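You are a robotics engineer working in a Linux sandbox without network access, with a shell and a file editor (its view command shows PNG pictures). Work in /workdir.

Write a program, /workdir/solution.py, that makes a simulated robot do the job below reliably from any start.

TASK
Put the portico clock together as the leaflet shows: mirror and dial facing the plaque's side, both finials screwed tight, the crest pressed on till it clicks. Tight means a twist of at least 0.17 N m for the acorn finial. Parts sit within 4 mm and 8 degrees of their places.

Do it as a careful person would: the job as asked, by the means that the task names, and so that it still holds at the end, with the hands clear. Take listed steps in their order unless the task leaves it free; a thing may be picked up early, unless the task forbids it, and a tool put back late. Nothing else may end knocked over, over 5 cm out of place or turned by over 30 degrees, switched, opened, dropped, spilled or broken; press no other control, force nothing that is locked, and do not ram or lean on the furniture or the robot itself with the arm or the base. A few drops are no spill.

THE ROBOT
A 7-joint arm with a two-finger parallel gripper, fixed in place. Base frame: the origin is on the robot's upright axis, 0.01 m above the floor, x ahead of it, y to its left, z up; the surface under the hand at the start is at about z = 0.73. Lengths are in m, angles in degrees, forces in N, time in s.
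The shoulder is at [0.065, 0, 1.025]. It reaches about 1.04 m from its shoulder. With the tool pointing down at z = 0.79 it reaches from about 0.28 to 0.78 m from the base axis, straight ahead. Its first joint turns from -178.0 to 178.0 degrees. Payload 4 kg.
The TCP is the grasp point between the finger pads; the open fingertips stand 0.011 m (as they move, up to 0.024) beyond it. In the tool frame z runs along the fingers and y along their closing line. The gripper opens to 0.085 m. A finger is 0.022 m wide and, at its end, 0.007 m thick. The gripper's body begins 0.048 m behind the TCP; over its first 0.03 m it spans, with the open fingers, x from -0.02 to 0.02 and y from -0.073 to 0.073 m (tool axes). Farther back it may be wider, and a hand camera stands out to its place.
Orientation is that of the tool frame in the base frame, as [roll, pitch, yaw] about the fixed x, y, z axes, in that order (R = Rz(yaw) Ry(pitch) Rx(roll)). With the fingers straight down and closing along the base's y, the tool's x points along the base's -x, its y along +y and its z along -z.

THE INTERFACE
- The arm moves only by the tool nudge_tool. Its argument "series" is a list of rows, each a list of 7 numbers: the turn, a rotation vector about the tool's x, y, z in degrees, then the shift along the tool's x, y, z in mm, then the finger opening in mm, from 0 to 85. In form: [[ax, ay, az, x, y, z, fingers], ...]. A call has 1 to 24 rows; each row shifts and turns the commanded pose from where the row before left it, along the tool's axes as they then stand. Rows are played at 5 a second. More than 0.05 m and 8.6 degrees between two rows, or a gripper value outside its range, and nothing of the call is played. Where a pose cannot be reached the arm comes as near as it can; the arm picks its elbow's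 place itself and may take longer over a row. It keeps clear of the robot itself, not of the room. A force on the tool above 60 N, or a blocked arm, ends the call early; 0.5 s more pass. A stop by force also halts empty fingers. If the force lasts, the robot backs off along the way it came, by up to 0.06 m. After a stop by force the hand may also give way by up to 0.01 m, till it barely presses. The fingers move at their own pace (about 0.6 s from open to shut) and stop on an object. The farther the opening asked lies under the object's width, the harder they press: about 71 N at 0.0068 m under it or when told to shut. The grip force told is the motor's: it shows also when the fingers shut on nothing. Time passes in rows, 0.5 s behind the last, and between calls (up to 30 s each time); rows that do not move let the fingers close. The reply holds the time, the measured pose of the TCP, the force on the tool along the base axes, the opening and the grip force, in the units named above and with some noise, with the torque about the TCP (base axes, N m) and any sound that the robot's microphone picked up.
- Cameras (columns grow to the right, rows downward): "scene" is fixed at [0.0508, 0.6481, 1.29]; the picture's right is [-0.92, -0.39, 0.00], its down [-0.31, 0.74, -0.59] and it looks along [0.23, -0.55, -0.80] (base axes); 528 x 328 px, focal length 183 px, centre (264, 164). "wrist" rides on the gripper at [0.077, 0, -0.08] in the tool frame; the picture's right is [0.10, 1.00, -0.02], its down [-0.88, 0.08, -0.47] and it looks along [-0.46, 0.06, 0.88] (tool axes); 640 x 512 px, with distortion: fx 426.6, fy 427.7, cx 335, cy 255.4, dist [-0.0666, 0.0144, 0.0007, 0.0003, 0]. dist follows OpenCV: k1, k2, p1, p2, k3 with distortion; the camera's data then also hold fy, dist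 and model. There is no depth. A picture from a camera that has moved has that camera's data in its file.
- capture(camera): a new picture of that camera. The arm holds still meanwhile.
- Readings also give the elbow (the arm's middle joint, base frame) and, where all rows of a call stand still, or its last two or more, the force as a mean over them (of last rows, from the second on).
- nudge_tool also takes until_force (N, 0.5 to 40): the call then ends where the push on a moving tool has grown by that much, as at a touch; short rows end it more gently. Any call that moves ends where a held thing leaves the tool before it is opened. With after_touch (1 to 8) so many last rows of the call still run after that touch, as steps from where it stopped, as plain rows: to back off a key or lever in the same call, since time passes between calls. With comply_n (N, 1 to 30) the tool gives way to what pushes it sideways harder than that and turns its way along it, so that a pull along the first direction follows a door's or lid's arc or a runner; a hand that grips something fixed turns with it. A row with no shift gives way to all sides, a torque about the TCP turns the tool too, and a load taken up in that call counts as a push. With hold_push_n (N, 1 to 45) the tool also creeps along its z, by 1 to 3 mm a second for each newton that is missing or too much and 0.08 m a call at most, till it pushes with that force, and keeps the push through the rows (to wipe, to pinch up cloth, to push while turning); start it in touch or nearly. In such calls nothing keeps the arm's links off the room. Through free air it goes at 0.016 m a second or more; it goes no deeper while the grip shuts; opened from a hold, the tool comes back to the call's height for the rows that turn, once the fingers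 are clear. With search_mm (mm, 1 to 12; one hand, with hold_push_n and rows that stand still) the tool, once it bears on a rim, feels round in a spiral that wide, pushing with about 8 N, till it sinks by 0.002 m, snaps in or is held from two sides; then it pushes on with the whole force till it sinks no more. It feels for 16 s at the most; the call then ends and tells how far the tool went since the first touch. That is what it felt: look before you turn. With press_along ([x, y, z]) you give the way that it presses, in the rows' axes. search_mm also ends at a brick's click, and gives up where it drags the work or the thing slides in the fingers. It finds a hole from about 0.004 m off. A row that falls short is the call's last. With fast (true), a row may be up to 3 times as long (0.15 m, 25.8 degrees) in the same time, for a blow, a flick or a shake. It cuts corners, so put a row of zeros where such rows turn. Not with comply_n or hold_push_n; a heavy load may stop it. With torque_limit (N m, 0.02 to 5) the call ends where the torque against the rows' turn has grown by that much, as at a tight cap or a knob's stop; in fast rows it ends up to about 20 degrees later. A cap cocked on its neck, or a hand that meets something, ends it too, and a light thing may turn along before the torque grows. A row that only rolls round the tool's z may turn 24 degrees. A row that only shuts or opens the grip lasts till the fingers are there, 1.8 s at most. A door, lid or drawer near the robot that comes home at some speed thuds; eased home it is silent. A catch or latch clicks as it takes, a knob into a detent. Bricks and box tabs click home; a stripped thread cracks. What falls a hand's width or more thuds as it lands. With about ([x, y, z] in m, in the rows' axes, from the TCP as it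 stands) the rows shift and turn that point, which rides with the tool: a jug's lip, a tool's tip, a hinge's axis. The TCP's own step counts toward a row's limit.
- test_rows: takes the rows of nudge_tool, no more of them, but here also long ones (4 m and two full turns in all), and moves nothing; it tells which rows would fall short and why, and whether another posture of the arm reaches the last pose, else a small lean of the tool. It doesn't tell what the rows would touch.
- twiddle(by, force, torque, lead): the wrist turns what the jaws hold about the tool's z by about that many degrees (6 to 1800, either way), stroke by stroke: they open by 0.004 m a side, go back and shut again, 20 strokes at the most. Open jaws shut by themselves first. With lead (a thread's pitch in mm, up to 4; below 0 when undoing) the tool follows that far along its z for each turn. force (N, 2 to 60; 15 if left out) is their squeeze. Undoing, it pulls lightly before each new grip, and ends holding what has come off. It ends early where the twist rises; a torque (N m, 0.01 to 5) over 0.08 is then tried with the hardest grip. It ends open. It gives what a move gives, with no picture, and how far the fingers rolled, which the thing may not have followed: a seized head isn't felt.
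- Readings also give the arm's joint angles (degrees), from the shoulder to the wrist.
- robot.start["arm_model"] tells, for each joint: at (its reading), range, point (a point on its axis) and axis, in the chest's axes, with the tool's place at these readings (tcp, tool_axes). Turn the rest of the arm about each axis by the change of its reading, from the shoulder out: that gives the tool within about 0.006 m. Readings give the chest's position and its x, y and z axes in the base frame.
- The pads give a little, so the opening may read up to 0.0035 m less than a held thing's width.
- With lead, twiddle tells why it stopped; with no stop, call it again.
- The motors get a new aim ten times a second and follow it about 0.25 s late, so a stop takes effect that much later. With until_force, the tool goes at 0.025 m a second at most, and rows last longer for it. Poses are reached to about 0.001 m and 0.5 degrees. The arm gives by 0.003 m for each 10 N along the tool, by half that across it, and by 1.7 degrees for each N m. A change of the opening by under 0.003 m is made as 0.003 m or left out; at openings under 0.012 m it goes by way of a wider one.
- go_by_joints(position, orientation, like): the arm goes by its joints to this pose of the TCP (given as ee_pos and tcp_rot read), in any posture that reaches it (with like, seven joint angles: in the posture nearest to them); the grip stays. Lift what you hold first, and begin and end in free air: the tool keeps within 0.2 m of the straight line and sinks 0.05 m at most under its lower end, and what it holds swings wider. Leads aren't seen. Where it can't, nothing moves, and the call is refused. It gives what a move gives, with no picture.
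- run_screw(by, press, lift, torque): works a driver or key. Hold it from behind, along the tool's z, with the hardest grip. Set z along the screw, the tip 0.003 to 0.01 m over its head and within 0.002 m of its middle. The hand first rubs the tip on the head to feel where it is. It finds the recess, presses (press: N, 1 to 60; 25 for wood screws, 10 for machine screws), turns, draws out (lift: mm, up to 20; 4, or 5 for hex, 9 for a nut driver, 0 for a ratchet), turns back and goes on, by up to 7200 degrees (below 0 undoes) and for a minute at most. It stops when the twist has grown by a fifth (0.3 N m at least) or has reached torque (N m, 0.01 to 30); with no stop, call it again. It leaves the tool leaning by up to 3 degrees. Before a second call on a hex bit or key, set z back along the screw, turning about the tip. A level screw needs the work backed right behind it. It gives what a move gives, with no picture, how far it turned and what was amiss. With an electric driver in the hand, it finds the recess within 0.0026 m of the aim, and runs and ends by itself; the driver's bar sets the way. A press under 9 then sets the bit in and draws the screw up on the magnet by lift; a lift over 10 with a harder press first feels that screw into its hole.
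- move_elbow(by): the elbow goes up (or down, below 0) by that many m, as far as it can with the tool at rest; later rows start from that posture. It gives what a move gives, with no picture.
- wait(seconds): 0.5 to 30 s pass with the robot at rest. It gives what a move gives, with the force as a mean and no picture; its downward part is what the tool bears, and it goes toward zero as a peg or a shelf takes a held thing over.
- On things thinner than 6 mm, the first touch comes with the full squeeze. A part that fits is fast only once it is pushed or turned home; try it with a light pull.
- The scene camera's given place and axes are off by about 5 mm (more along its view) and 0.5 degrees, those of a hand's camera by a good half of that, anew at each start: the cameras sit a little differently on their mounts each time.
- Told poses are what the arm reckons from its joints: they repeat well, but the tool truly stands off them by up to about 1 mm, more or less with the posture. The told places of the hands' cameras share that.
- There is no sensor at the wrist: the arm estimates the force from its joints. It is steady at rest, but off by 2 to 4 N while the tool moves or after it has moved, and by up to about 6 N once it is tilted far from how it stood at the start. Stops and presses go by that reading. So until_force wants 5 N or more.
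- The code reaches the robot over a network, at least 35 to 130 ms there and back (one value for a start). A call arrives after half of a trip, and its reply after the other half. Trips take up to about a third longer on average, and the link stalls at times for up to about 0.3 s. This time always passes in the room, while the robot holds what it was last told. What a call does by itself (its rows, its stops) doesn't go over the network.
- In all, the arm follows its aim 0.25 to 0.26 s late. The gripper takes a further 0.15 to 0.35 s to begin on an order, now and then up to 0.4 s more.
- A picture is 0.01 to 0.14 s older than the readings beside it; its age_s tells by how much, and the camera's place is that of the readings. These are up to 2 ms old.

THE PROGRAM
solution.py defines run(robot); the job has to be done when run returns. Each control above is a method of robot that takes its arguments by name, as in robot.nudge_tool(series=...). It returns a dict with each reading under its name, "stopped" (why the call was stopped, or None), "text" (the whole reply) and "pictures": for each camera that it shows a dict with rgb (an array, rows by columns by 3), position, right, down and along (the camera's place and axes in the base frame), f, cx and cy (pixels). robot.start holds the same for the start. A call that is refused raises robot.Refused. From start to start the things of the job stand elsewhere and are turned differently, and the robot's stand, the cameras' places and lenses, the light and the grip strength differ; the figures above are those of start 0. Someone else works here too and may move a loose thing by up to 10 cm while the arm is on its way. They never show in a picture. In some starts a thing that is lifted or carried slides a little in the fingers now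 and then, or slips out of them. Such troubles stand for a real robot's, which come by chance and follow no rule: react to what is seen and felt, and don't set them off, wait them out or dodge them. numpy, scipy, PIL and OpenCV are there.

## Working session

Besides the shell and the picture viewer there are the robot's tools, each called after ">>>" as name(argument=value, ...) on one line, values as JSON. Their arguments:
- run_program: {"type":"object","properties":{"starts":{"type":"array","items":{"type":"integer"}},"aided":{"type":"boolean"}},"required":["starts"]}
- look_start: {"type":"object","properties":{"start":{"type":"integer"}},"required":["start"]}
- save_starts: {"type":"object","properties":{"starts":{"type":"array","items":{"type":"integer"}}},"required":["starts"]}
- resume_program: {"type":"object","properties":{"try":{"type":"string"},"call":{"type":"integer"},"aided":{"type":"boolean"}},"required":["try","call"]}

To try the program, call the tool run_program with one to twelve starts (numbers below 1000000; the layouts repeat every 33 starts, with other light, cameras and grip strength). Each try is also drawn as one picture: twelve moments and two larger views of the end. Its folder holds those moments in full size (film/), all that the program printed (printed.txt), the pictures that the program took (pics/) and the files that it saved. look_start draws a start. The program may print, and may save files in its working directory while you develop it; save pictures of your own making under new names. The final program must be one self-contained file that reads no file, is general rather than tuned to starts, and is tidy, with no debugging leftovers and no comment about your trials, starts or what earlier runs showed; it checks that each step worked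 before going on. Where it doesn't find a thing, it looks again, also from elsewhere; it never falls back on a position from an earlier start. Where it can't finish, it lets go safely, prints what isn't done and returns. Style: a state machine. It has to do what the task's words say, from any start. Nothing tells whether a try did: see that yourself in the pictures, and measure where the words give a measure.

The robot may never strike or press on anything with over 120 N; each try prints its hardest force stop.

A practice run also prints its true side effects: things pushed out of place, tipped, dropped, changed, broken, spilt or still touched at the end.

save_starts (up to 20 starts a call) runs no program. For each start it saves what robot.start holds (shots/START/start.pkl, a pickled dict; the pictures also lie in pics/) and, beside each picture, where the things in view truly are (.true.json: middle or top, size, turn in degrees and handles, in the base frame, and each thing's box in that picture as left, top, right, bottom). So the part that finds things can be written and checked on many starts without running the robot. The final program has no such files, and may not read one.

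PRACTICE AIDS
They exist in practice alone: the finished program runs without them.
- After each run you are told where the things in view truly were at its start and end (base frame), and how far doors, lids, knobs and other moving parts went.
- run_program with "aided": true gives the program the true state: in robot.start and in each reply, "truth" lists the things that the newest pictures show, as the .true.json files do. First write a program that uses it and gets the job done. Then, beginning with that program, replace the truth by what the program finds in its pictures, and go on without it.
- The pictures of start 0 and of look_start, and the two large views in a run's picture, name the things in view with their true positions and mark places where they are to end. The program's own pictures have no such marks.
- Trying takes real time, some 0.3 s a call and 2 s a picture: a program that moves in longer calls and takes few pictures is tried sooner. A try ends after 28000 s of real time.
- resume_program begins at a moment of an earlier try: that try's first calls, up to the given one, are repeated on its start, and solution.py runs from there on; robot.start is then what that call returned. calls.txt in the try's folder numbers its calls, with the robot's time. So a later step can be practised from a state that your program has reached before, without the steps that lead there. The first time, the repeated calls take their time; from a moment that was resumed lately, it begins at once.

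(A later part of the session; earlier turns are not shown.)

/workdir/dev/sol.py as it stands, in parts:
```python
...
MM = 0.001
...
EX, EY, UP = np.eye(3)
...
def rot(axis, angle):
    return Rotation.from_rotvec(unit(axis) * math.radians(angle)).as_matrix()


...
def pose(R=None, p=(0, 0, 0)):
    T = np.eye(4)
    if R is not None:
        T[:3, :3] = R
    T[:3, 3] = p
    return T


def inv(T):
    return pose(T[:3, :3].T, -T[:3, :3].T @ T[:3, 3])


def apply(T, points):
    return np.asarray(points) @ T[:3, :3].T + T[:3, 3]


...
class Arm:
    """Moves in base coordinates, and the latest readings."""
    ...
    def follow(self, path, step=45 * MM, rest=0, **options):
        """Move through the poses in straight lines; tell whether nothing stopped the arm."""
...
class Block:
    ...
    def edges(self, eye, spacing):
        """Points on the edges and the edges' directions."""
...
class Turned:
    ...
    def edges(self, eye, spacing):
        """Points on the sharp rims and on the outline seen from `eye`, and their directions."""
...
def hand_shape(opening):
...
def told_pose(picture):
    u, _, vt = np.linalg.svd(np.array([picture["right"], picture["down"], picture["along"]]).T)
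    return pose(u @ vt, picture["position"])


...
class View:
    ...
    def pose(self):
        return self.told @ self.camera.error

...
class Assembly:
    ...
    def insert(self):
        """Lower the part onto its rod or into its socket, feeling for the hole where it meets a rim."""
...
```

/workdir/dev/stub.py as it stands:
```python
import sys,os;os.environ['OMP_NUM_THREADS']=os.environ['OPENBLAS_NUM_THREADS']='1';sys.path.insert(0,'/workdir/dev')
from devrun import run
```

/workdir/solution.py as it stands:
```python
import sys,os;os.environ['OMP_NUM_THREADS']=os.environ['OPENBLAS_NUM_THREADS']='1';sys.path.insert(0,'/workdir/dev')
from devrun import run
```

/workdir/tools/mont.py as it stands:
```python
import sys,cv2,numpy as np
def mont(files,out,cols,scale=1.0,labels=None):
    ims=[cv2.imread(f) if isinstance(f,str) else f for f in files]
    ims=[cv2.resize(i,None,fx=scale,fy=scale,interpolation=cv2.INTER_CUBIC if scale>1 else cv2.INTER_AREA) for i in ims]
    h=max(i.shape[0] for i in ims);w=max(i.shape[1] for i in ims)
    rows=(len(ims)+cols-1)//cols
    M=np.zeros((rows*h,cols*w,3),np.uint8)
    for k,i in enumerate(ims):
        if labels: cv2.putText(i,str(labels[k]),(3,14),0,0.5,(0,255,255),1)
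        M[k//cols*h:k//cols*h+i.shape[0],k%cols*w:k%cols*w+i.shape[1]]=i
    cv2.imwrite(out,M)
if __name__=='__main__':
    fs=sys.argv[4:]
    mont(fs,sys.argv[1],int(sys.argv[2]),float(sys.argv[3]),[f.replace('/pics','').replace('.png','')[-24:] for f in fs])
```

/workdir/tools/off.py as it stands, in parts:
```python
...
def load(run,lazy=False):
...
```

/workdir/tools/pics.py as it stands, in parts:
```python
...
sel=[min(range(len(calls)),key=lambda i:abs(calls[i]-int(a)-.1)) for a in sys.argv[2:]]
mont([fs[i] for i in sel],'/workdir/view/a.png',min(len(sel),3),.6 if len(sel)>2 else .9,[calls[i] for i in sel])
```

>>> run_program(starts=[0], aided=true)

```text
start 0: the program crashed; ended at 1 s after 2 calls; force stops 0; side effects: none; picture: runs/018_start0/film.png
truly, at the start (base frame, m): clock plinth middle [0.515, 0.468, 0.816], turned 76.0 degrees; round column base middle [0.641, 0.152, 0.739], turned -48.0 degrees; alabaster column middle [0.249, 0.506, 0.771], turned -134.0 degrees; square capital middle [0.182, 0.446, 0.739], turned -29.0 degrees; round column base middle [0.342, 0.433, 0.739], turned -30.0 degrees; alabaster column middle [0.418, 0.285, 0.771], turned 84.0 degrees; square capital middle [0.137, 0.561, 0.739], turned 41.0 degrees; clock bridge middle [0.269, 0.327, 0.756], turned -56.0 degrees; clock mirror middle [0.192, 0.602, 0.802], turned 151.0 degrees; blue urn middle [0.36, 0.622, 0.76], turned 169.0 degrees; clock drum middle [0.719, 0.161, 0.785], turned 123.0 degrees; acorn finial middle [0.22, 0.726, 0.741], turned 98.0 degrees; acorn finial middle [0.567, 0.241, 0.741], turned -93.0 degrees; pine cone crest middle [0.407, 0.358, 0.741], turned 44.0 degrees; mirror holder middle [0.227, 0.596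, 0.749], turned -31.0 degrees; bridge rest middle [0.291, 0.325, 0.738], turned -9.0 degrees
truly, at the end (base frame, m): clock plinth middle [0.515, 0.468, 0.816], turned 76.0 degrees; round column base middle [0.641, 0.152, 0.739], turned -48.0 degrees; alabaster column middle [0.249, 0.506, 0.771], turned -134.0 degrees; square capital middle [0.182, 0.446, 0.739], turned -29.0 degrees; round column base middle [0.342, 0.433, 0.739], turned -30.0 degrees; alabaster column middle [0.418, 0.285, 0.771], turned 84.0 degrees; square capital middle [0.137, 0.561, 0.739], turned 41.0 degrees; clock bridge middle [0.269, 0.327, 0.756], turned -56.0 degrees; clock mirror middle [0.192, 0.602, 0.802], turned 151.0 degrees; blue urn middle [0.36, 0.622, 0.76], turned 169.0 degrees; clock drum middle [0.719, 0.161, 0.785], turned 123.0 degrees; acorn finial middle [0.22, 0.726, 0.741], turned 98.0 degrees; acorn finial middle [0.567, 0.241, 0.741], turned -93.0 degrees; pine cone crest middle [0.407, 0.358, 0.741], turned 44.0 degrees; mirror holder middle [0.227, 0.596, 0.749], turned -31.0 degrees; bridge rest middle [0.291, 0.325, 0.738], turned -9.0 degrees
Traceback (most recent call last):
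  File "/workdir/dev/sol.py", line 197, in call
    self.note(getattr(self.robot, control)(**arguments))
              ~~~~~~~~~~~~~~~~~~~~~~~~~~~~^^^^^^^^^^^^^
Refused: it found no way there; nothing moved

The above exception was the direct cause of the following exception:

Traceback (most recent call last):
  File "solution.py", line 13, in run
    arm.swing(T,q[0]);out.append((arm.pose,arm.width,robot.capture(camera='scene')['pictures']['scene']))
    ~~~~~~~~~^^^^^^^^
  File "/workdir/dev/sol.py", line 240, in swing
    self.call("go_by_joints", T, position=T[:3, 3].tolist(), orientation=angles.tolist(),
    ~~~~~~~~~^^^^^^^^^^^^^^^^^^^^^^^^^^^^^^^^^^^^^^^^^^^^^^^^^^^^^^^^^^^^^^^^^^^^^^^^^^^^
  File "/workdir/dev/sol.py", line 199, in call
    raise Refusal(f"{control} was refused: {refusal}") from refusal
sol.Refusal: go_by_joints was refused: it found no way there; nothing moved
```

```bash
cd /workdir && cp dev/stub.py solution.py; cat > tools/hand.py <<'E'
from off import *
out=pickle.load(open('/workdir/runs/018_start0/hand.pk','rb'));ims=[]
for T,w,p in out:
    C=told_pose(p);k=2.4;im=cv2.resize(p['rgb'][...,::-1],None,fx=k,fy=k,interpolation=cv2.INTER_CUBIC);im=np.uint8(255*(im/255)**.7)
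    eye=apply(inv(T),C[:3,3]);H=hand_shape(w)
    for s in H.solids:
        P=apply(inv(C)@T,s.edges(eye,2*MM)[:,:3]);px=(P[:,:2]/P[:,2:]*p['f']+[p['cx'],p['cy']])*k
        for q in px: cv2.circle(im,(int(q[0]),int(q[1])),0,(0,0,255),1)
    ims.append(im[130:680,430:850])
mont(ims,'/workdir/view/a.png',4,.9)
E
cd tools; python3 hand.py
```

```text
Traceback (most recent call last):
  File "/workdir/tools/hand.py", line 2, in <module>
    out=pickle.load(open('/workdir/runs/018_start0/hand.pk','rb'));ims=[]
                    ~~~~^^^^^^^^^^^^^^^^^^^^^^^^^^^^^^^^^^^^^^^^^
FileNotFoundError: [Errno 2] No such file or directory: '/workdir/runs/018_start0/hand.pk'
```

View /workdir/view/a.png

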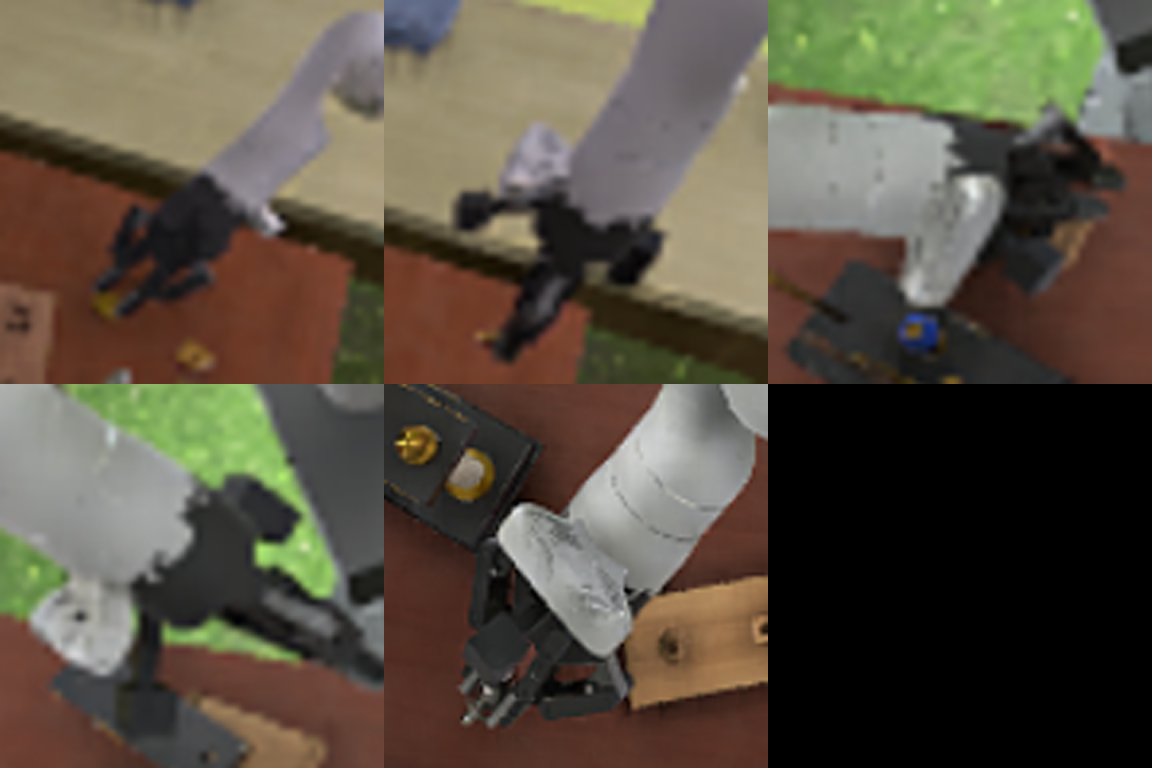

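```bash
cd /workdir && cat > solution.py <<'E'
import sys;sys.path.insert(0,'/workdir/dev')
from sol import *
import pickle
def run(robot):
    arm=Arm(robot);p=robot.start['pictures']['scene'];C=told_pose(p);out=[]
    c=apply(C,[0,0,.26]);arm.opening=.04
    for roll in (270,180,90,0):
        R=C[:3,:3]@rot(EX,-90)@rot(UP,roll+0.0);T=pose(R,c+.12*R[:,2])
        arm.follow([T]);out.append((arm.pose,arm.width,robot.capture(camera='scene')['pictures']['scene']))
    pickle.dump(out,open('hand.pk','wb'))
E
```

```text
(no output)
```

>>> run_program(starts=[0], aided=true)

```text
start 0: the program ran to its end; ended at 11 s after 8 calls; force stops 0; side effects: none; picture: runs/019_start0/film.png
truly, at the start (base frame, m): clock plinth middle [0.515, 0.468, 0.816], turned 76.0 degrees; round column base middle [0.641, 0.152, 0.739], turned -48.0 degrees; alabaster column middle [0.249, 0.506, 0.771], turned -134.0 degrees; square capital middle [0.182, 0.446, 0.739], turned -29.0 degrees; round column base middle [0.342, 0.433, 0.739], turned -30.0 degrees; alabaster column middle [0.418, 0.285, 0.771], turned 84.0 degrees; square capital middle [0.137, 0.561, 0.739], turned 41.0 degrees; clock bridge middle [0.269, 0.327, 0.756], turned -56.0 degrees; clock mirror middle [0.192, 0.602, 0.802], turned 151.0 degrees; blue urn middle [0.36, 0.622, 0.76], turned 169.0 degrees; clock drum middle [0.719, 0.161, 0.785], turned 123.0 degrees; acorn finial middle [0.22, 0.726, 0.741], turned 98.0 degrees; acorn finial middle [0.567, 0.241, 0.741], turned -93.0 degrees; pine cone crest middle [0.407, 0.358, 0.741], turned 44.0 degrees; mirror holder middle [0.227, 0.596, 0.749], turned -31.0 degrees; bridge rest middle [0.291, 0.325, 0.738], turned -9.0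 degrees
truly, at the end (base frame, m): clock plinth middle [0.515, 0.468, 0.816], turned 76.0 degrees; round column base middle [0.641, 0.152, 0.739], turned -48.0 degrees; alabaster column middle [0.249, 0.506, 0.771], turned -134.0 degrees; square capital middle [0.182, 0.446, 0.739], turned -29.0 degrees; round column base middle [0.342, 0.433, 0.739], turned -30.0 degrees; alabaster column middle [0.418, 0.285, 0.771], turned 84.0 degrees; square capital middle [0.137, 0.561, 0.739], turned 41.0 degrees; clock bridge middle [0.269, 0.327, 0.756], turned -56.0 degrees; clock mirror middle [0.192, 0.602, 0.802], turned 151.0 degrees; blue urn middle [0.36, 0.622, 0.76], turned 169.0 degrees; clock drum middle [0.719, 0.161, 0.785], turned 123.0 degrees; acorn finial middle [0.22, 0.726, 0.741], turned 98.0 degrees; acorn finial middle [0.567, 0.241, 0.741], turned -93.0 degrees; pine cone crest middle [0.407, 0.358, 0.741], turned 44.0 degrees; mirror holder middle [0.227, 0.596, 0.749], turned -31.0 degrees; bridge rest middle [0.291, 0.325, 0.738], turned -9.0 degrees
```

```bash
cd /workdir && cp dev/stub.py solution.py; cd tools; sed -i s/018_/019_/ hand.py; python3 hand.py
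```

```text
(no output)
```

View /workdir/view/a.png

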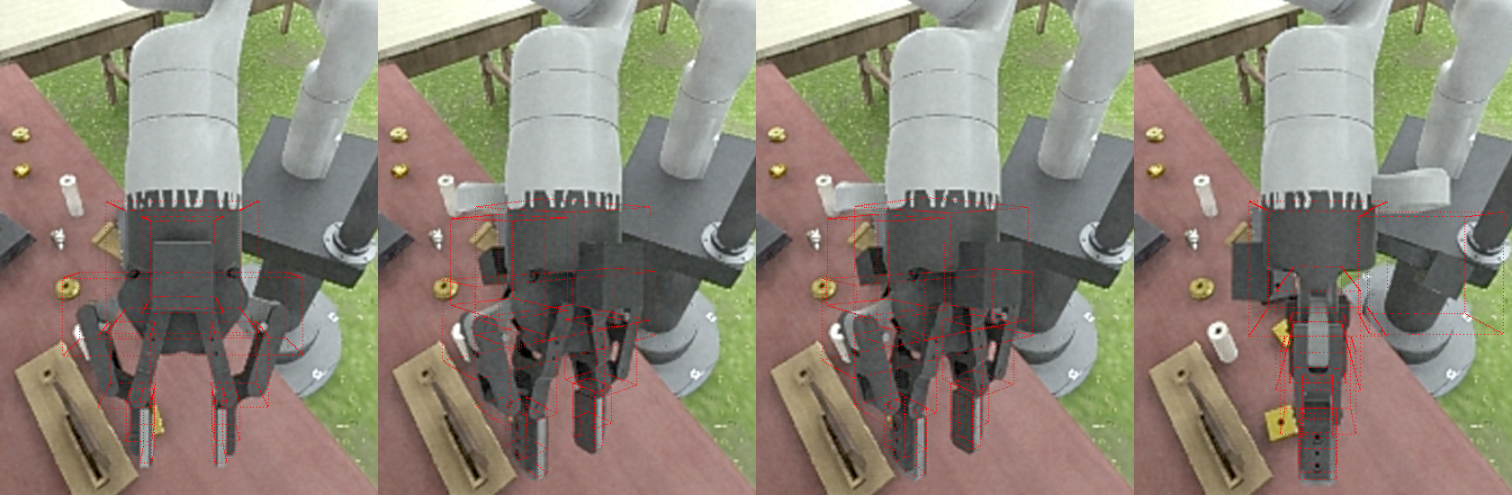

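```bash
cd /workdir && ls && wc -l dev/*.py && cat build.sh
```

```text
L.sh
R.sh
S.sh
build.sh
dev
exp.py
limit.txt
pics
resume.txt
runs
shots
solution.py
start0
tools
view
    54 dev/ba_test.py
    45 dev/devlog.py
    29 dev/devrun.py
    93 dev/m00_head.py
    68 dev/m10_kin.py
    95 dev/m12_arm.py
   209 dev/m20_shapes.py
   154 dev/m22_parts.py
   129 dev/m30_camera.py
    75 dev/m32_colour.py
    84 dev/m34_fit.py
   240 dev/m36_find.py
   170 dev/m50_route.py
   192 dev/m52_grasp.py
   268 dev/m60_scene.py
    41 dev/m62_hand.py
   201 dev/m64_errands.py
   318 dev/m70_machine.py
  2337 dev/sol.py
     2 dev/stub.py
    22 dev/x0.py
  4826 total
#!/bin/bash
cd /workdir; cat dev/m[0-9]*.py > dev/sol.py
```

```bash
cd /workdir && cat dev/m00*.py dev/m1*.py
```

```text
"""Assemble the portico clock."""
import contextlib
import copy
import enum
import functools
import itertools
import math
import re
from dataclasses import dataclass, replace

import cv2
import numpy as np
from scipy import ndimage
from scipy.spatial import ConvexHull, cKDTree
from scipy.spatial.transform import Rotation
from devlog import log, show, compare  #DEV

MM = 0.001
WIDE = 85 * MM
EX, EY, UP = np.eye(3)


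# ------------------------------------------------------------------------------------------------
# Poses (4 x 4 matrices, metres; angles in degrees)
# ------------------------------------------------------------------------------------------------
def norm(v):
    return np.linalg.norm(v, axis=-1)


def unit(v):
    v = np.asarray(v, float)
    return v / np.maximum(norm(v), 1e-12)[..., None]


def rot(axis, angle):
    return Rotation.from_rotvec(unit(axis) * math.radians(angle)).as_matrix()


def rotvec(R):
    return Rotation.from_matrix(R).as_rotvec(degrees=True)


def pose(R=None, p=(0, 0, 0)):
    T = np.eye(4)
    if R is not None:
        T[:3, :3] = R
    T[:3, 3] = p
    return T


def inv(T):
    return pose(T[:3, :3].T, -T[:3, :3].T @ T[:3, 3])


def apply(T, points):
    return np.asarray(points) @ T[:3, :3].T + T[:3, 3]


def shifted(T, by):
    return pose(T[:3, :3], T[:3, 3] + by)


def small_motion(x):
    """The pose of a shift x[:3] and a rotation vector x[3:6] (radians)."""
    return pose(Rotation.from_rotvec(x[3:6]).as_matrix(), x[:3])


def gap(A, B):
    """Distance and angle between two poses."""
    return norm(A[:3, 3] - B[:3, 3]), norm(rotvec(A[:3, :3].T @ B[:3, :3]))


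def blend(A, B, t):
    turn = Rotation.from_rotvec(t * rotvec(A[:3, :3].T @ B[:3, :3]), degrees=True)
    return pose(A[:3, :3] @ turn.as_matrix(), A[:3, 3] + t * (B[:3, 3] - A[:3, 3]))


def heading(angle):
    return np.array([math.cos(math.radians(angle)), math.sin(math.radians(angle)), 0.0])


def bearing(v):
    return math.degrees(math.atan2(v[1], v[0]))


def angle_between(a, b):
    return math.degrees(math.acos(np.clip(unit(a) @ unit(b), -1, 1)))


def wrap(angle):
    return (angle + 180) % 360 - 180


# ------------------------------------------------------------------------------------------------
# Arm
# ------------------------------------------------------------------------------------------------
class Kinematics:
    """The arm as shoulder, elbow and wrist: close enough to choose postures and foresee paths."""

    AXES = ((2, 1), (1, 1), (2, -1), (1, 1), (2, -1), (1, 1), (2, -1))
    MIN_BEND = 20

    def __init__(self, start):
        model = start["arm_model"]
        points = np.array(model["point"]) + start["chest position"]
        self.shoulder = np.array([points[0, 0], points[0, 1], points[1, 2]])
        self.upper = norm(points[3] - points[1])
        self.fore = norm(points[5] - points[3])
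        self.hand = norm(np.add(model["tcp"], start["chest position"]) - points[5])
        self.low, self.high = np.array(model["range"]).T + [[6], [-6]]
        self.low[3] = self.MIN_BEND
        self.flange = np.eye(3)
        twist = self.forward(model["at"])[0][:3, :3].T @ np.array(model["tool_axes"]).T
        self.flange = rot(UP, 90 * round(bearing(twist[:, 0]) / 90))

    @classmethod
    def joint(cls, index, angle):
        axis, sign = cls.AXES[index]
        c, s = math.cos(math.radians(angle)), math.sin(math.radians(sign * angle))
        return np.array([[c, -s, 0], [s, c, 0], [0, 0, 1]] if axis == 2 else
                        [[c, 0, s], [0, 1, 0], [-s, 0, c]])

    def forward(self, q):
        """Tool pose, elbow and wrist at these joint angles."""
        R = self.joint(0, q[0]) @ self.joint(1, q[1])
        elbow = self.shoulder + self.upper * R[:, 2]
        R = R @ self.joint(2, q[2]) @ self.joint(3, q[3])
        wrist = elbow + self.fore * R[:, 2]
        R = R @ self.joint(4, q[4]) @ self.joint(5, q[5]) @ self.joint(6, q[6])
        return pose(R @ self.flange, wrist + self.hand * R[:, 2]), elbow, wrist

    def postures(self, T, slack=0):
        """The joint angles, elbow up, that put the tool at T; `slack` widens the joints' ranges."""
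        w = T[:3, 3] - self.hand * T[:3, 2] - self.shoulder
        out, reach = math.hypot(w[0], w[1]), math.hypot(*w)
        cosine = (reach ** 2 - self.upper ** 2 - self.fore ** 2) / (2 * self.upper * self.fore)
        if abs(cosine) > 1 + slack / 200 or out < 0.2 - slack / 200:
            return []
        bend = math.acos(np.clip(cosine, -1, 1))
        lean = math.atan2(out, w[2]) - math.asin(self.fore * math.sin(bend) / reach)
        R = (self.joint(0, bearing(w)) @ self.joint(1, math.degrees(lean + bend))).T
        R = R @ T[:3, :3] @ self.flange.T
        found = []
        for side in (1, -1):
            q5, q6 = -bearing(side * R[:, 2]), side * math.degrees(math.acos(min(R[2, 2], 1)))
            q7 = -bearing((self.joint(4, q5) @ self.joint(5, q6)).T @ R[:, 0])
            q = np.array([bearing(w), math.degrees(lean), 0, math.degrees(bend), q5, q6, q7])
            if (q > self.low - slack).all() and (q < self.high + slack).all():
                found.append(q)
        return sorted(found, key=lambda q: abs(q[4]))

    def strain(self, q):
        """A cost for postures near the joints' ends, with a wrung wrist or a low elbow."""
        spare = np.minimum(q - self.low, self.high - q)
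        wrung = abs(q[4]) / 120 + 0.6 * (q[5] < 0)
        return np.maximum(1 - spare / 20, 0).sum() + wrung + max(q[1] - 70, 0) / 20

    def outreach(self, points):
        return norm((points - self.shoulder)[..., :2])


class Trouble(Exception):
    """A step went otherwise than planned."""


class Refusal(Trouble):
    """The robot didn't take an order, and nothing moved."""


class Arm:
    """Moves in base coordinates, and the latest readings."""

    def __init__(self, robot):
        self.robot = robot
        self.kinematics = Kinematics(robot.start)
        self.opening = WIDE
        self.clicked = False  # whether a click was heard since the fingers were last set
        self.note(robot.start)
        self.aim = self.pose

    def note(self, reply):
        self.reply = reply
        self.pose = pose(Rotation.from_euler("xyz", reply["tcp_rot"], degrees=True).as_matrix(),
                         reply["ee_pos"])
        self.joints = np.array(reply["joint angles"])
        self.force = np.array(reply.get("mean force", reply["contact_force"]))
        self.width = reply["grip_width"]
        self.clicked |= "click" in reply["text"]

    @property
    def holding(self):
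        return self.width > self.opening + 2.5 * MM

    def call(self, control, aim=None, **arguments):
        """Use a control that leaves the arm aiming at `aim`, or else at where it stands."""
        try:
            self.note(getattr(self.robot, control)(**arguments))
        except self.robot.Refused as refusal:
            raise Refusal(f"{control} was refused: {refusal}") from refusal
        cut_short = self.reply["stopped"] or "out of reach" in self.reply["text"]
        self.aim = self.pose if aim is None or cut_short else aim
        if "left the tool" in (self.reply["stopped"] or ""):
            raise Trouble("the part slipped out of the fingers")
        return self.reply

    def follow(self, path, step=45 * MM, rest=0, **options):
        """Move through the poses in straight lines; tell whether nothing stopped the arm."""
        poses = [self.aim]
        for goal in path:
            origin = poses[-1]
            distance, angle = gap(origin, goal)
            count = int(max(distance / step, angle / 8.4)) + 1
            poses += [blend(origin, goal, (i + 1) / count) for i in range(count)]
        poses += poses[-1:] * rest
        while len(poses) > 1:
            steps = [inv(A) @ B for A, B in itertools.pairwise(poses[:25])]
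            rows = [np.r_[rotvec(D[:3, :3]), D[:3, 3] / MM, self.opening / MM].round(4).tolist()
                    for D in steps]
            poses = poses[len(rows):]
            self.call("nudge_tool", poses[0], series=rows, **options)
            if self.aim is not poses[0]:
                return False
        return True

    def move(self, path, **options):
        if not self.follow(path, **options):
            raise Trouble(f"the arm stopped: {self.reply['stopped'] or 'out of reach'}")

    def push_down(self, force, rows=2, **options):
        """Creep downward till the tool bears on something with this force."""
        self.call("nudge_tool", series=[[0] * 6 + [self.opening / MM]] * rows, hold_push_n=force,
                  press_along=(-self.pose[2, :3]).tolist(), **options)

    def corrected(self, goal):
        """The aim that brings the measured pose, which lags a little, to the goal."""
        return goal @ inv(self.pose) @ self.aim

    def swing(self, T, joints):
        angles = Rotation.from_matrix(T[:3, :3]).as_euler("xyz", degrees=True)
        self.call("go_by_joints", T, position=T[:3, 3].tolist(), orientation=angles.tolist(),
                  like=joints.tolist())
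        if self.reply["stopped"]:
            raise Trouble(f"the arm stopped: {self.reply['stopped']}")

    def set_fingers(self, opening):
        self.opening, self.clicked = float(np.clip(opening, 0, WIDE)), False
        self.follow([], rest=2)

    def twiddle(self, angle, torque, lead):
        """Screw on what is between the fingers; return how far they rolled and the twist that stopped them."""
        reply = self.call("twiddle", by=angle, torque=torque, lead=lead)
        self.opening, why = self.width, reply["stopped"] or ""
        named = re.search(r"about ([\d.]+) N m", why)
        return reply.get("fingers rolled"), float(named[1]) if named else torque * ("torque asked for" in why)
```

```bash
cd /workdir && cat dev/m20*.py dev/m22*.py
```

```text
# ------------------------------------------------------------------------------------------------
# Shapes (millimetres in the constructors, metres inside)
# ------------------------------------------------------------------------------------------------
SKIN = 0.15 * MM


def midpoints(length, spacing):
    count = max(1, round(length / spacing))
    return (np.arange(count) + 0.5) / count


class Block:
    """A box given by its ranges along x, y and z; one number is a range about zero."""

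    def __init__(self, paint, *ranges):
        self.paint = paint
        self.frame = np.eye(4)
        self.low, self.high = np.array([r if np.ndim(r) else (-r, r) for r in ranges]).T * MM

    def distance(self, points):
        beyond = np.maximum(self.low - points, points - self.high)
        return norm(np.maximum(beyond, 0)) + np.minimum(beyond.max(-1), 0)

    def hides(self, points, eye):
        if (self.high - self.low).min() < 2 * SKIN:
            return np.zeros(len(points), bool)
        ray = eye - points + 1e-12
        a, b = (self.low + SKIN - points) / ray, (self.high - SKIN - points) / ray
        return np.maximum(np.minimum(a, b).max(1), 0) < np.minimum(np.maximum(a, b).min(1), 1)

    def edges(self, eye, spacing):
        """Points on the edges and the edges' directions."""
        size, rows = self.high - self.low, []
        for axis, a, b in itertools.product(range(3), (0, 1), (0, 1)):
            across = [(axis + 1) % 3, (axis + 2) % 3]
            thin = size[across] < MM
            if size[axis] < MM or (thin & [a, b]).any():
                continue
            share = np.outer(midpoints(size[axis], spacing), np.eye(3)[axis])
            share[:, across] = np.where(thin, 0.5, [a, b])
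            rows.append(np.c_[self.low + share * size, np.tile(np.eye(3)[axis], (len(share), 1))])
        return np.concatenate(rows)

    def surface(self, spacing):
        """Points on the faces and their normals."""
        size, rows = self.high - self.low, []
        for axis, side in itertools.product(range(3), (0, 1)):
            shares = [[side] if i == axis else midpoints(size[i], spacing) for i in range(3)]
            points = self.low + np.array(list(itertools.product(*shares))) * size
            normal = np.eye(3)[axis] * (2 * side - 1)
            if np.delete(size, axis).min() > MM:
                rows.append(np.c_[points, np.tile(normal, (len(points), 1))])
        return np.concatenate(rows)


class Turned:
    """A solid of revolution, given by (radius, height) pairs from the bottom up."""

    def __init__(self, paint, profile, at=(0, 0, 0), turn=None):
        self.paint = paint
        self.frame = pose(turn, np.array(at) * MM)
        self.r, self.z = np.array(profile, float).T * MM
        side = np.diff(self.z) > 0.3 * MM
        self.r0, self.z0, self.z1 = self.r[:-1][side], self.z[:-1][side], self.z[1:][side]
        self.slope = np.diff(self.r)[side] / np.diff(self.z)[side]

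    @staticmethod
    def spokes(radius, spacing):
        angles = 2 * np.pi * midpoints(max(2 * np.pi * radius / spacing, 8), 1)
        return np.c_[np.cos(angles), np.sin(angles), 0 * angles]

    def distance(self, points):
        z = points[:, 2]
        outward = norm(points[:, :2]) - np.interp(z, self.z, self.r)
        return np.maximum(outward, np.maximum(self.z[0] - z, z - self.z[-1]))

    def hides(self, points, eye):
        ray = eye - points + 1e-12
        z, rise = points[:, 2:], ray[:, 2:]
        a, b = (self.z0 + SKIN / 5 - z) / rise, (self.z1 - SKIN / 5 - z) / rise
        enter, leave = np.maximum(np.minimum(a, b), 0), np.minimum(np.maximum(a, b), 1)
        radius, growth = self.r0 - SKIN + self.slope * (z - self.z0), self.slope * rise
        A = (ray[:, :2] ** 2).sum(1, keepdims=True) - growth ** 2
        B = (ray[:, :2] * points[:, :2]).sum(1, keepdims=True) - radius * growth
        C = (points[:, :2] ** 2).sum(1, keepdims=True) - radius ** 2
        t = np.array([enter, leave, np.clip(-B / (A + 1e-18), enter, leave)])
        return ((((A * t + 2 * B) * t + C).min(0) < 0) & (enter < leave)).any(1)

    def edges(self, eye, spacing):
        """Points on the sharp rims and on the outline seen from `eye`, and their directions."""
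        dr, dz = np.diff(self.r), np.diff(self.z)
        sharp = np.r_[True, abs(np.diff(np.arctan2(dz + 1e-9, dr))) > 0.7, True]
        rows = []
        for i in np.flatnonzero(self.r > 1.5 * MM):
            out = self.spokes(self.r[i], spacing)
            if not sharp[i]:
                facing = np.outer(dz[i - 1:i + 1], out @ eye - self.r[i]).T - dr[i - 1:i + 1] * (eye[2] - self.z[i])
                out = out[facing.prod(1) < 0]
            rows.append(np.c_[self.r[i] * out + self.z[i] * UP, -out[:, 1], out[:, 0], out[:, 2]])
        for r0, z0, z1, slope in zip(self.r0, self.z0, self.z1, self.slope):
            cosine = (r0 + slope * (eye[2] - z0)) / (math.hypot(eye[0], eye[1]) + 1e-9)
            rise = midpoints((z1 - z0) * math.hypot(1, slope), spacing)[:, None] * (z1 - z0)
            for side in (1, -1) if abs(cosine) < 1 else ():
                out = heading(bearing(eye) + side * math.degrees(math.acos(cosine)))
                along = (slope * out + UP) / math.hypot(1, slope)
                rows.append(np.c_[(r0 + slope * rise) * out + (z0 + rise) * UP, 0 * rise + along])
        return np.concatenate(rows)

    def surface(self, spacing):
        """Points on the surface and their normals."""
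        rows = []
        for r, z, dr, dz in zip(self.r, self.z, np.diff(self.r), np.diff(self.z)):
            for t in midpoints(math.hypot(dr, dz), spacing):
                out = self.spokes(r + t * dr, spacing)
                rows.append(np.c_[(r + t * dr) * out + (z + t * dz) * UP, unit(dz * out - dr * UP)])
        return np.concatenate(rows)


class Shape:
    """Several solids fixed together."""

    def __init__(self, *solids):
        self.solids = solids

    def joined(self, other, T):
        added = [copy.copy(solid) for solid in other.solids]
        for solid in added:
            solid.frame = T @ solid.frame
        return Shape(*self.solids, *added)

    def distance(self, points):
        return np.min([s.distance(apply(inv(s.frame), points)) for s in self.solids], axis=0)

    def hides(self, points, eye):
        hidden = np.zeros(len(points), bool)
        for solid in self.solids:
            back = inv(solid.frame)
            hidden |= solid.hides(apply(back, points), apply(back, eye))
        return hidden

    def edges(self, eye, spacing):
        """The edge points that the shape itself leaves in sight of `eye`, and their directions."""
        points, directions = [], []
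        for solid in self.solids:
            rows = solid.edges(apply(inv(solid.frame), eye), spacing)
            points.append(apply(solid.frame, rows[:, :3]))
            directions.append(rows[:, 3:] @ solid.frame[:3, :3].T)
        points, directions = np.concatenate(points), np.concatenate(directions)
        seen = ~self.hides(points, eye)
        return points[seen], directions[seen]

    def facing(self, eye):
        """How squarely `eye` sees each point of the skin; 0 where it doesn't."""
        points, normals, _ = self.skin
        cosine = np.maximum((unit(eye - points) * normals).sum(1), 0)
        cosine[cosine > 0] *= ~self.hides(points[cosine > 0], eye)
        return cosine

    def cloud(self):
        """Points all over the shape, its edges included."""
        return np.concatenate([
            apply(s.frame, np.r_[s.surface(5 * MM), s.edges(UP, 3 * MM)][:, :3]) for s in self.solids])

    def skin(self):
        """Points on the outer faces, their normals and their paints."""
        rows, paints = [], []
        for i, solid in enumerate(self.solids):
            spots = solid.surface(1.8 * MM + self.radius / 25)
            points, normals = apply(solid.frame, spots[:, :3]), spots[:, 3:] @ solid.frame[:3, :3].T
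            bare = np.ones(len(points), bool)
            for j, other in enumerate(self.solids):
                distance = other.distance(apply(inv(other.frame), points + 0.1 * MM * normals))
                bare &= (i == j) | (distance > (0.3 * MM if j > i else 0))
            rows.append(np.c_[points, normals][bare])
            paints += [solid.paint] * bare.sum()
        rows = np.concatenate(rows)
        return rows[:, :3], rows[:, 3:], np.array(paints)

    def hull(self):
        return self.cloud[ConvexHull(self.cloud).vertices]

    def middle(self):
        return (self.cloud.min(0) + self.cloud.max(0)) / 2

    def radius(self):
        return norm(self.cloud - self.middle).max()


def finger_reach(opening):
    """How far the fingertips stand beyond the TCP; they swing forward as they close."""
    return math.sqrt((57.5 * MM) ** 2 - (opening / 2 - 5.5 * MM) ** 2) - 33 * MM


@functools.lru_cache(64)
def hand_shape(opening):
    inner, tip = opening / 2 / MM, finger_reach(opening) / MM
    fingers = [Block("hand", half, sorted((side * inner, side * (inner + thick))), span)
               for half, thick, span in ((11, 7.5, (tip - 39, tip)), (11, 16, (tip - 39, tip - 14)),
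                                         (20, 32, (-60, tip - 39)))
               for side in (1, -1)]
    return Shape(*fingers, Block("hand", 20, 73, (-95, -48)), Block("hand", 38, 43, (-140, -66)),
                 Block("hand", (30, 108), 30, (-135, -64)))


def hole(radius, at):
    return Turned("dark", [(radius, 0), (0, 0)], at)


def socket(paint, radius, bottom, top, x=0, y=0):
    return Turned(paint, [(radius, bottom), (radius, top), (4.3, top)], (x, y, 0))


# Every part stands on its origin, and its front faces -y. One common scale is measured at the start.
ROD_X, ROD_TOP, SOCKET_Y = 76, 166, -17.9
FORWARD = rot(EX, 90)
SHAPES = {
    "plinth": Shape(
        Block("dark", 107.2, 46.2, (5.7, 11.2)), Block("dark", 103.5, 43, (11.2, 31)),
        Block("brass", 43.5, (15, 27.4), (31, 45.8)), Block("dark", 40.4, (18.1, 24.3), (45.8, 45.8)),
        Block("brass", 30, (-43.8, -43), (13, 27.5)), socket("brass", 10.3, 31, 43.8, y=SOCKET_Y),
        *[Turned("brass", [(3.9, 31), (3.9, 164.5), (3, ROD_TOP), (0, ROD_TOP)], (x, 0, 0))
          for x in (-ROD_X, ROD_X)]),
    "mirror": Shape(Block("brown", 40, 3, (0, 108)), Block("glass", 36, (-3.1, -3.1), (16, 104))),
    "urn": Shape(
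        Turned("brass", [(0, 0), (3.9, 0), (3.9, 10.5), (9, 10.5), (9, 13.5), (4.2, 18.6)]),
        Turned("blue", [(4.2, 18.6), (11.6, 27), (13.3, 35), (13.2, 41), (7, 49.4)]),
        Turned("brass", [(7, 49.4), (1, 57.5)])),
    "base": Shape(Turned("brass", [(5.5, 0), (18, 0), (18, 9), (15.5, 10.6), (15.5, 12), (13.5, 13.6),
                                   (13.5, 16), (5.5, 16)])),
    "column": Shape(Turned("pale", [(4.6, 0), (11.1, 0), (12, 1.5), (12, 78.5), (11.1, 80), (4.6, 80)])),
    "capital": Shape(Turned("brass", [(4.6, 0), (12.3, 0), (12.3, 5), (14.8, 5), (14.8, 7.5)]),
                     Block("brass", 16.4, 16.4, (7.5, 16)), hole(4.6, (0, 0, 16))),
    "bridge": Shape(
        Block("dark", 98, 27.7, (0, 13)), hole(4.7, (ROD_X, 0, 13)), hole(4.7, (-ROD_X, 0, 13)),
        Block("brass", 90, (27.7, 28.1), (3.8, 9.5)), Block("brass", 90, (-28.1, -27.7), (3.8, 9.5)),
        Block("brass", 16.4, 12.3, (13, 27)), Block("dark", 9.6, 5.8, (27, 27))),
    "finial": Shape(Turned("brass", [(4.6, 0), (11.7, 0), (11.7, 13.2), (6.2, 15), (6.2, 17.8), (9.6, 20.8),
                                     (8.9, 27), (5.6, 32), (0.5, 36)])),
    "drum": Shape(
        Block("brass", 9, 4.9, (0, 13.4)), Block("brass", 15.8, 11.8, (13.4, 22.5)),
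        Turned("brass", [(0, -17.4), (37.5, -17.4), (37.5, 17.4), (33.1, 17.4)], (0, 0, 57), FORWARD),
        Turned("pale", [(33.1, 17.5), (0, 17.5)], (0, 0, 57), FORWARD), socket("brass", 9.2, 94, 107)),
    "crest": Shape(Turned("pale", [(0, 0), (3.8, 0), (3.8, 10.4), (9.5, 10.4), (9.5, 13.5), (5, 13.5), (5, 16.4),
                                     (10, 21), (11.4, 27), (9.5, 34), (5.4, 40), (0.5, 44.3)])),
    "mirror holder": Shape(
        Block("wood", 100, 35, (0, 15)), Block("wood", (-85.6, 3.6), 8.3, (15, 35)),
        Block("dark", (-81.2, -0.8), 3.2, (35, 35)), socket("wood", 10.6, 15, 27, x=65)),
    "movement holder": Shape(
        Block("wood", 100, 40, (0, 15)), Block("wood", (21.5, 59), 14.6, (15, 29)),
        Block("dark", (30.5, 50), 5.4, (29, 29)), socket("wood", 10.6, 15, 27, x=-65)),
    "bridge rest": Shape(Block("wood", 65, 24.8, (0, 4.4)), Block("wood", (49, 61), 24.8, (4.4, 14)),
                         Block("wood", (-61, -49), 24.8, (4.4, 14))),
}
HOLDERS = ("mirror holder", "movement holder", "bridge rest")
ROUND = ("urn", "base", "column", "finial", "crest")


@dataclass(frozen=True)
class Step:
    """A part's place on the plinth (mm), and the height at which it meets its rod or socket."""

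    kind: str
    seat: tuple
    mouth: float
    turns: tuple = tuple(range(0, 360, 15))

    @property
    def depth(self):
        return (self.mouth - self.seat[2]) * MM


def on_both_rods(kind, height, **options):
    return [Step(kind, (x, 0, height), ROD_TOP, **options) for x in (-ROD_X, ROD_X)]


LEAFLET = (
    [Step("urn", (0, SOCKET_Y, 33.3), 43.8)],
    [Step("mirror", (0, 21.2, 31), 45.8, (0,))],
    on_both_rods("base", 31),
    on_both_rods("column", 47),
    on_both_rods("capital", 127, turns=(0, 90, 180, 270)),
    [Step("bridge", (0, 0, 143), ROD_TOP, (0, 180))],
    on_both_rods("finial", 156),
    [Step("drum", (0, 0, 156.6), 170, (0,))],
    [Step("crest", (0, 0, 253.2), 263.6)],
)


@dataclass(eq=False)
class Thing:
    """A part or a holder, where it is believed to be."""

    kind: str
    pose: np.ndarray
    scale: float
    shape: Shape = None
    seats: tuple = ()  # the kinds and relative poses of the parts that are mounted on it

    def __post_init__(self):
        self.shape = self.shape or SHAPES[self.kind]

    @property
    def middle(self):
        return self.placed(self.shape.middle)

    @property
    def radius(self):
        return self.shape.radius * self.scale

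    @property
    def cloud(self):
        return self.placed(self.shape.cloud)

    @property
    def bottom(self):
        return self.placed(self.shape.hull)[:, 2].min()

    @property
    def core(self):
        points, normals, _ = self.shape.skin
        return self.placed(points - 2 * MM * normals)

    @property
    def tilt(self):
        """How far it is tipped about its x axis; round parts have no sign."""
        tilt = angle_between(self.pose[:3, 2], UP)
        return -tilt if self.kind in ("mirror", "drum") and self.pose[2, 1] < 0 else tilt

    @property
    def mounted(self):
        return [Thing(kind, self.pose @ seat, self.scale) for kind, seat in self.seats]

    def at(self, T):
        return replace(self, pose=T)

    def moved(self, T):
        return self.at(T @ self.pose)

    def with_part(self, kind, seat):
        shape = self.shape.joined(SHAPES[kind], pose(seat[:3, :3], seat[:3, 3] / self.scale))
        return replace(self, shape=shape, seats=(*self.seats, (kind, seat)))

    def placed(self, points):
        return apply(self.pose, np.asarray(points) * self.scale)

    def local(self, points):
        return apply(inv(self.pose), points) / self.scale

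    def distance(self, points):
        return self.shape.distance(self.local(points)) * self.scale

    def hides(self, points, eye):
        near = norm(np.cross(unit(points - eye), self.middle - eye)) < self.radius
        if near.any():
            near[near] = self.shape.hides(self.local(points[near]), self.local(eye))
        return near
```

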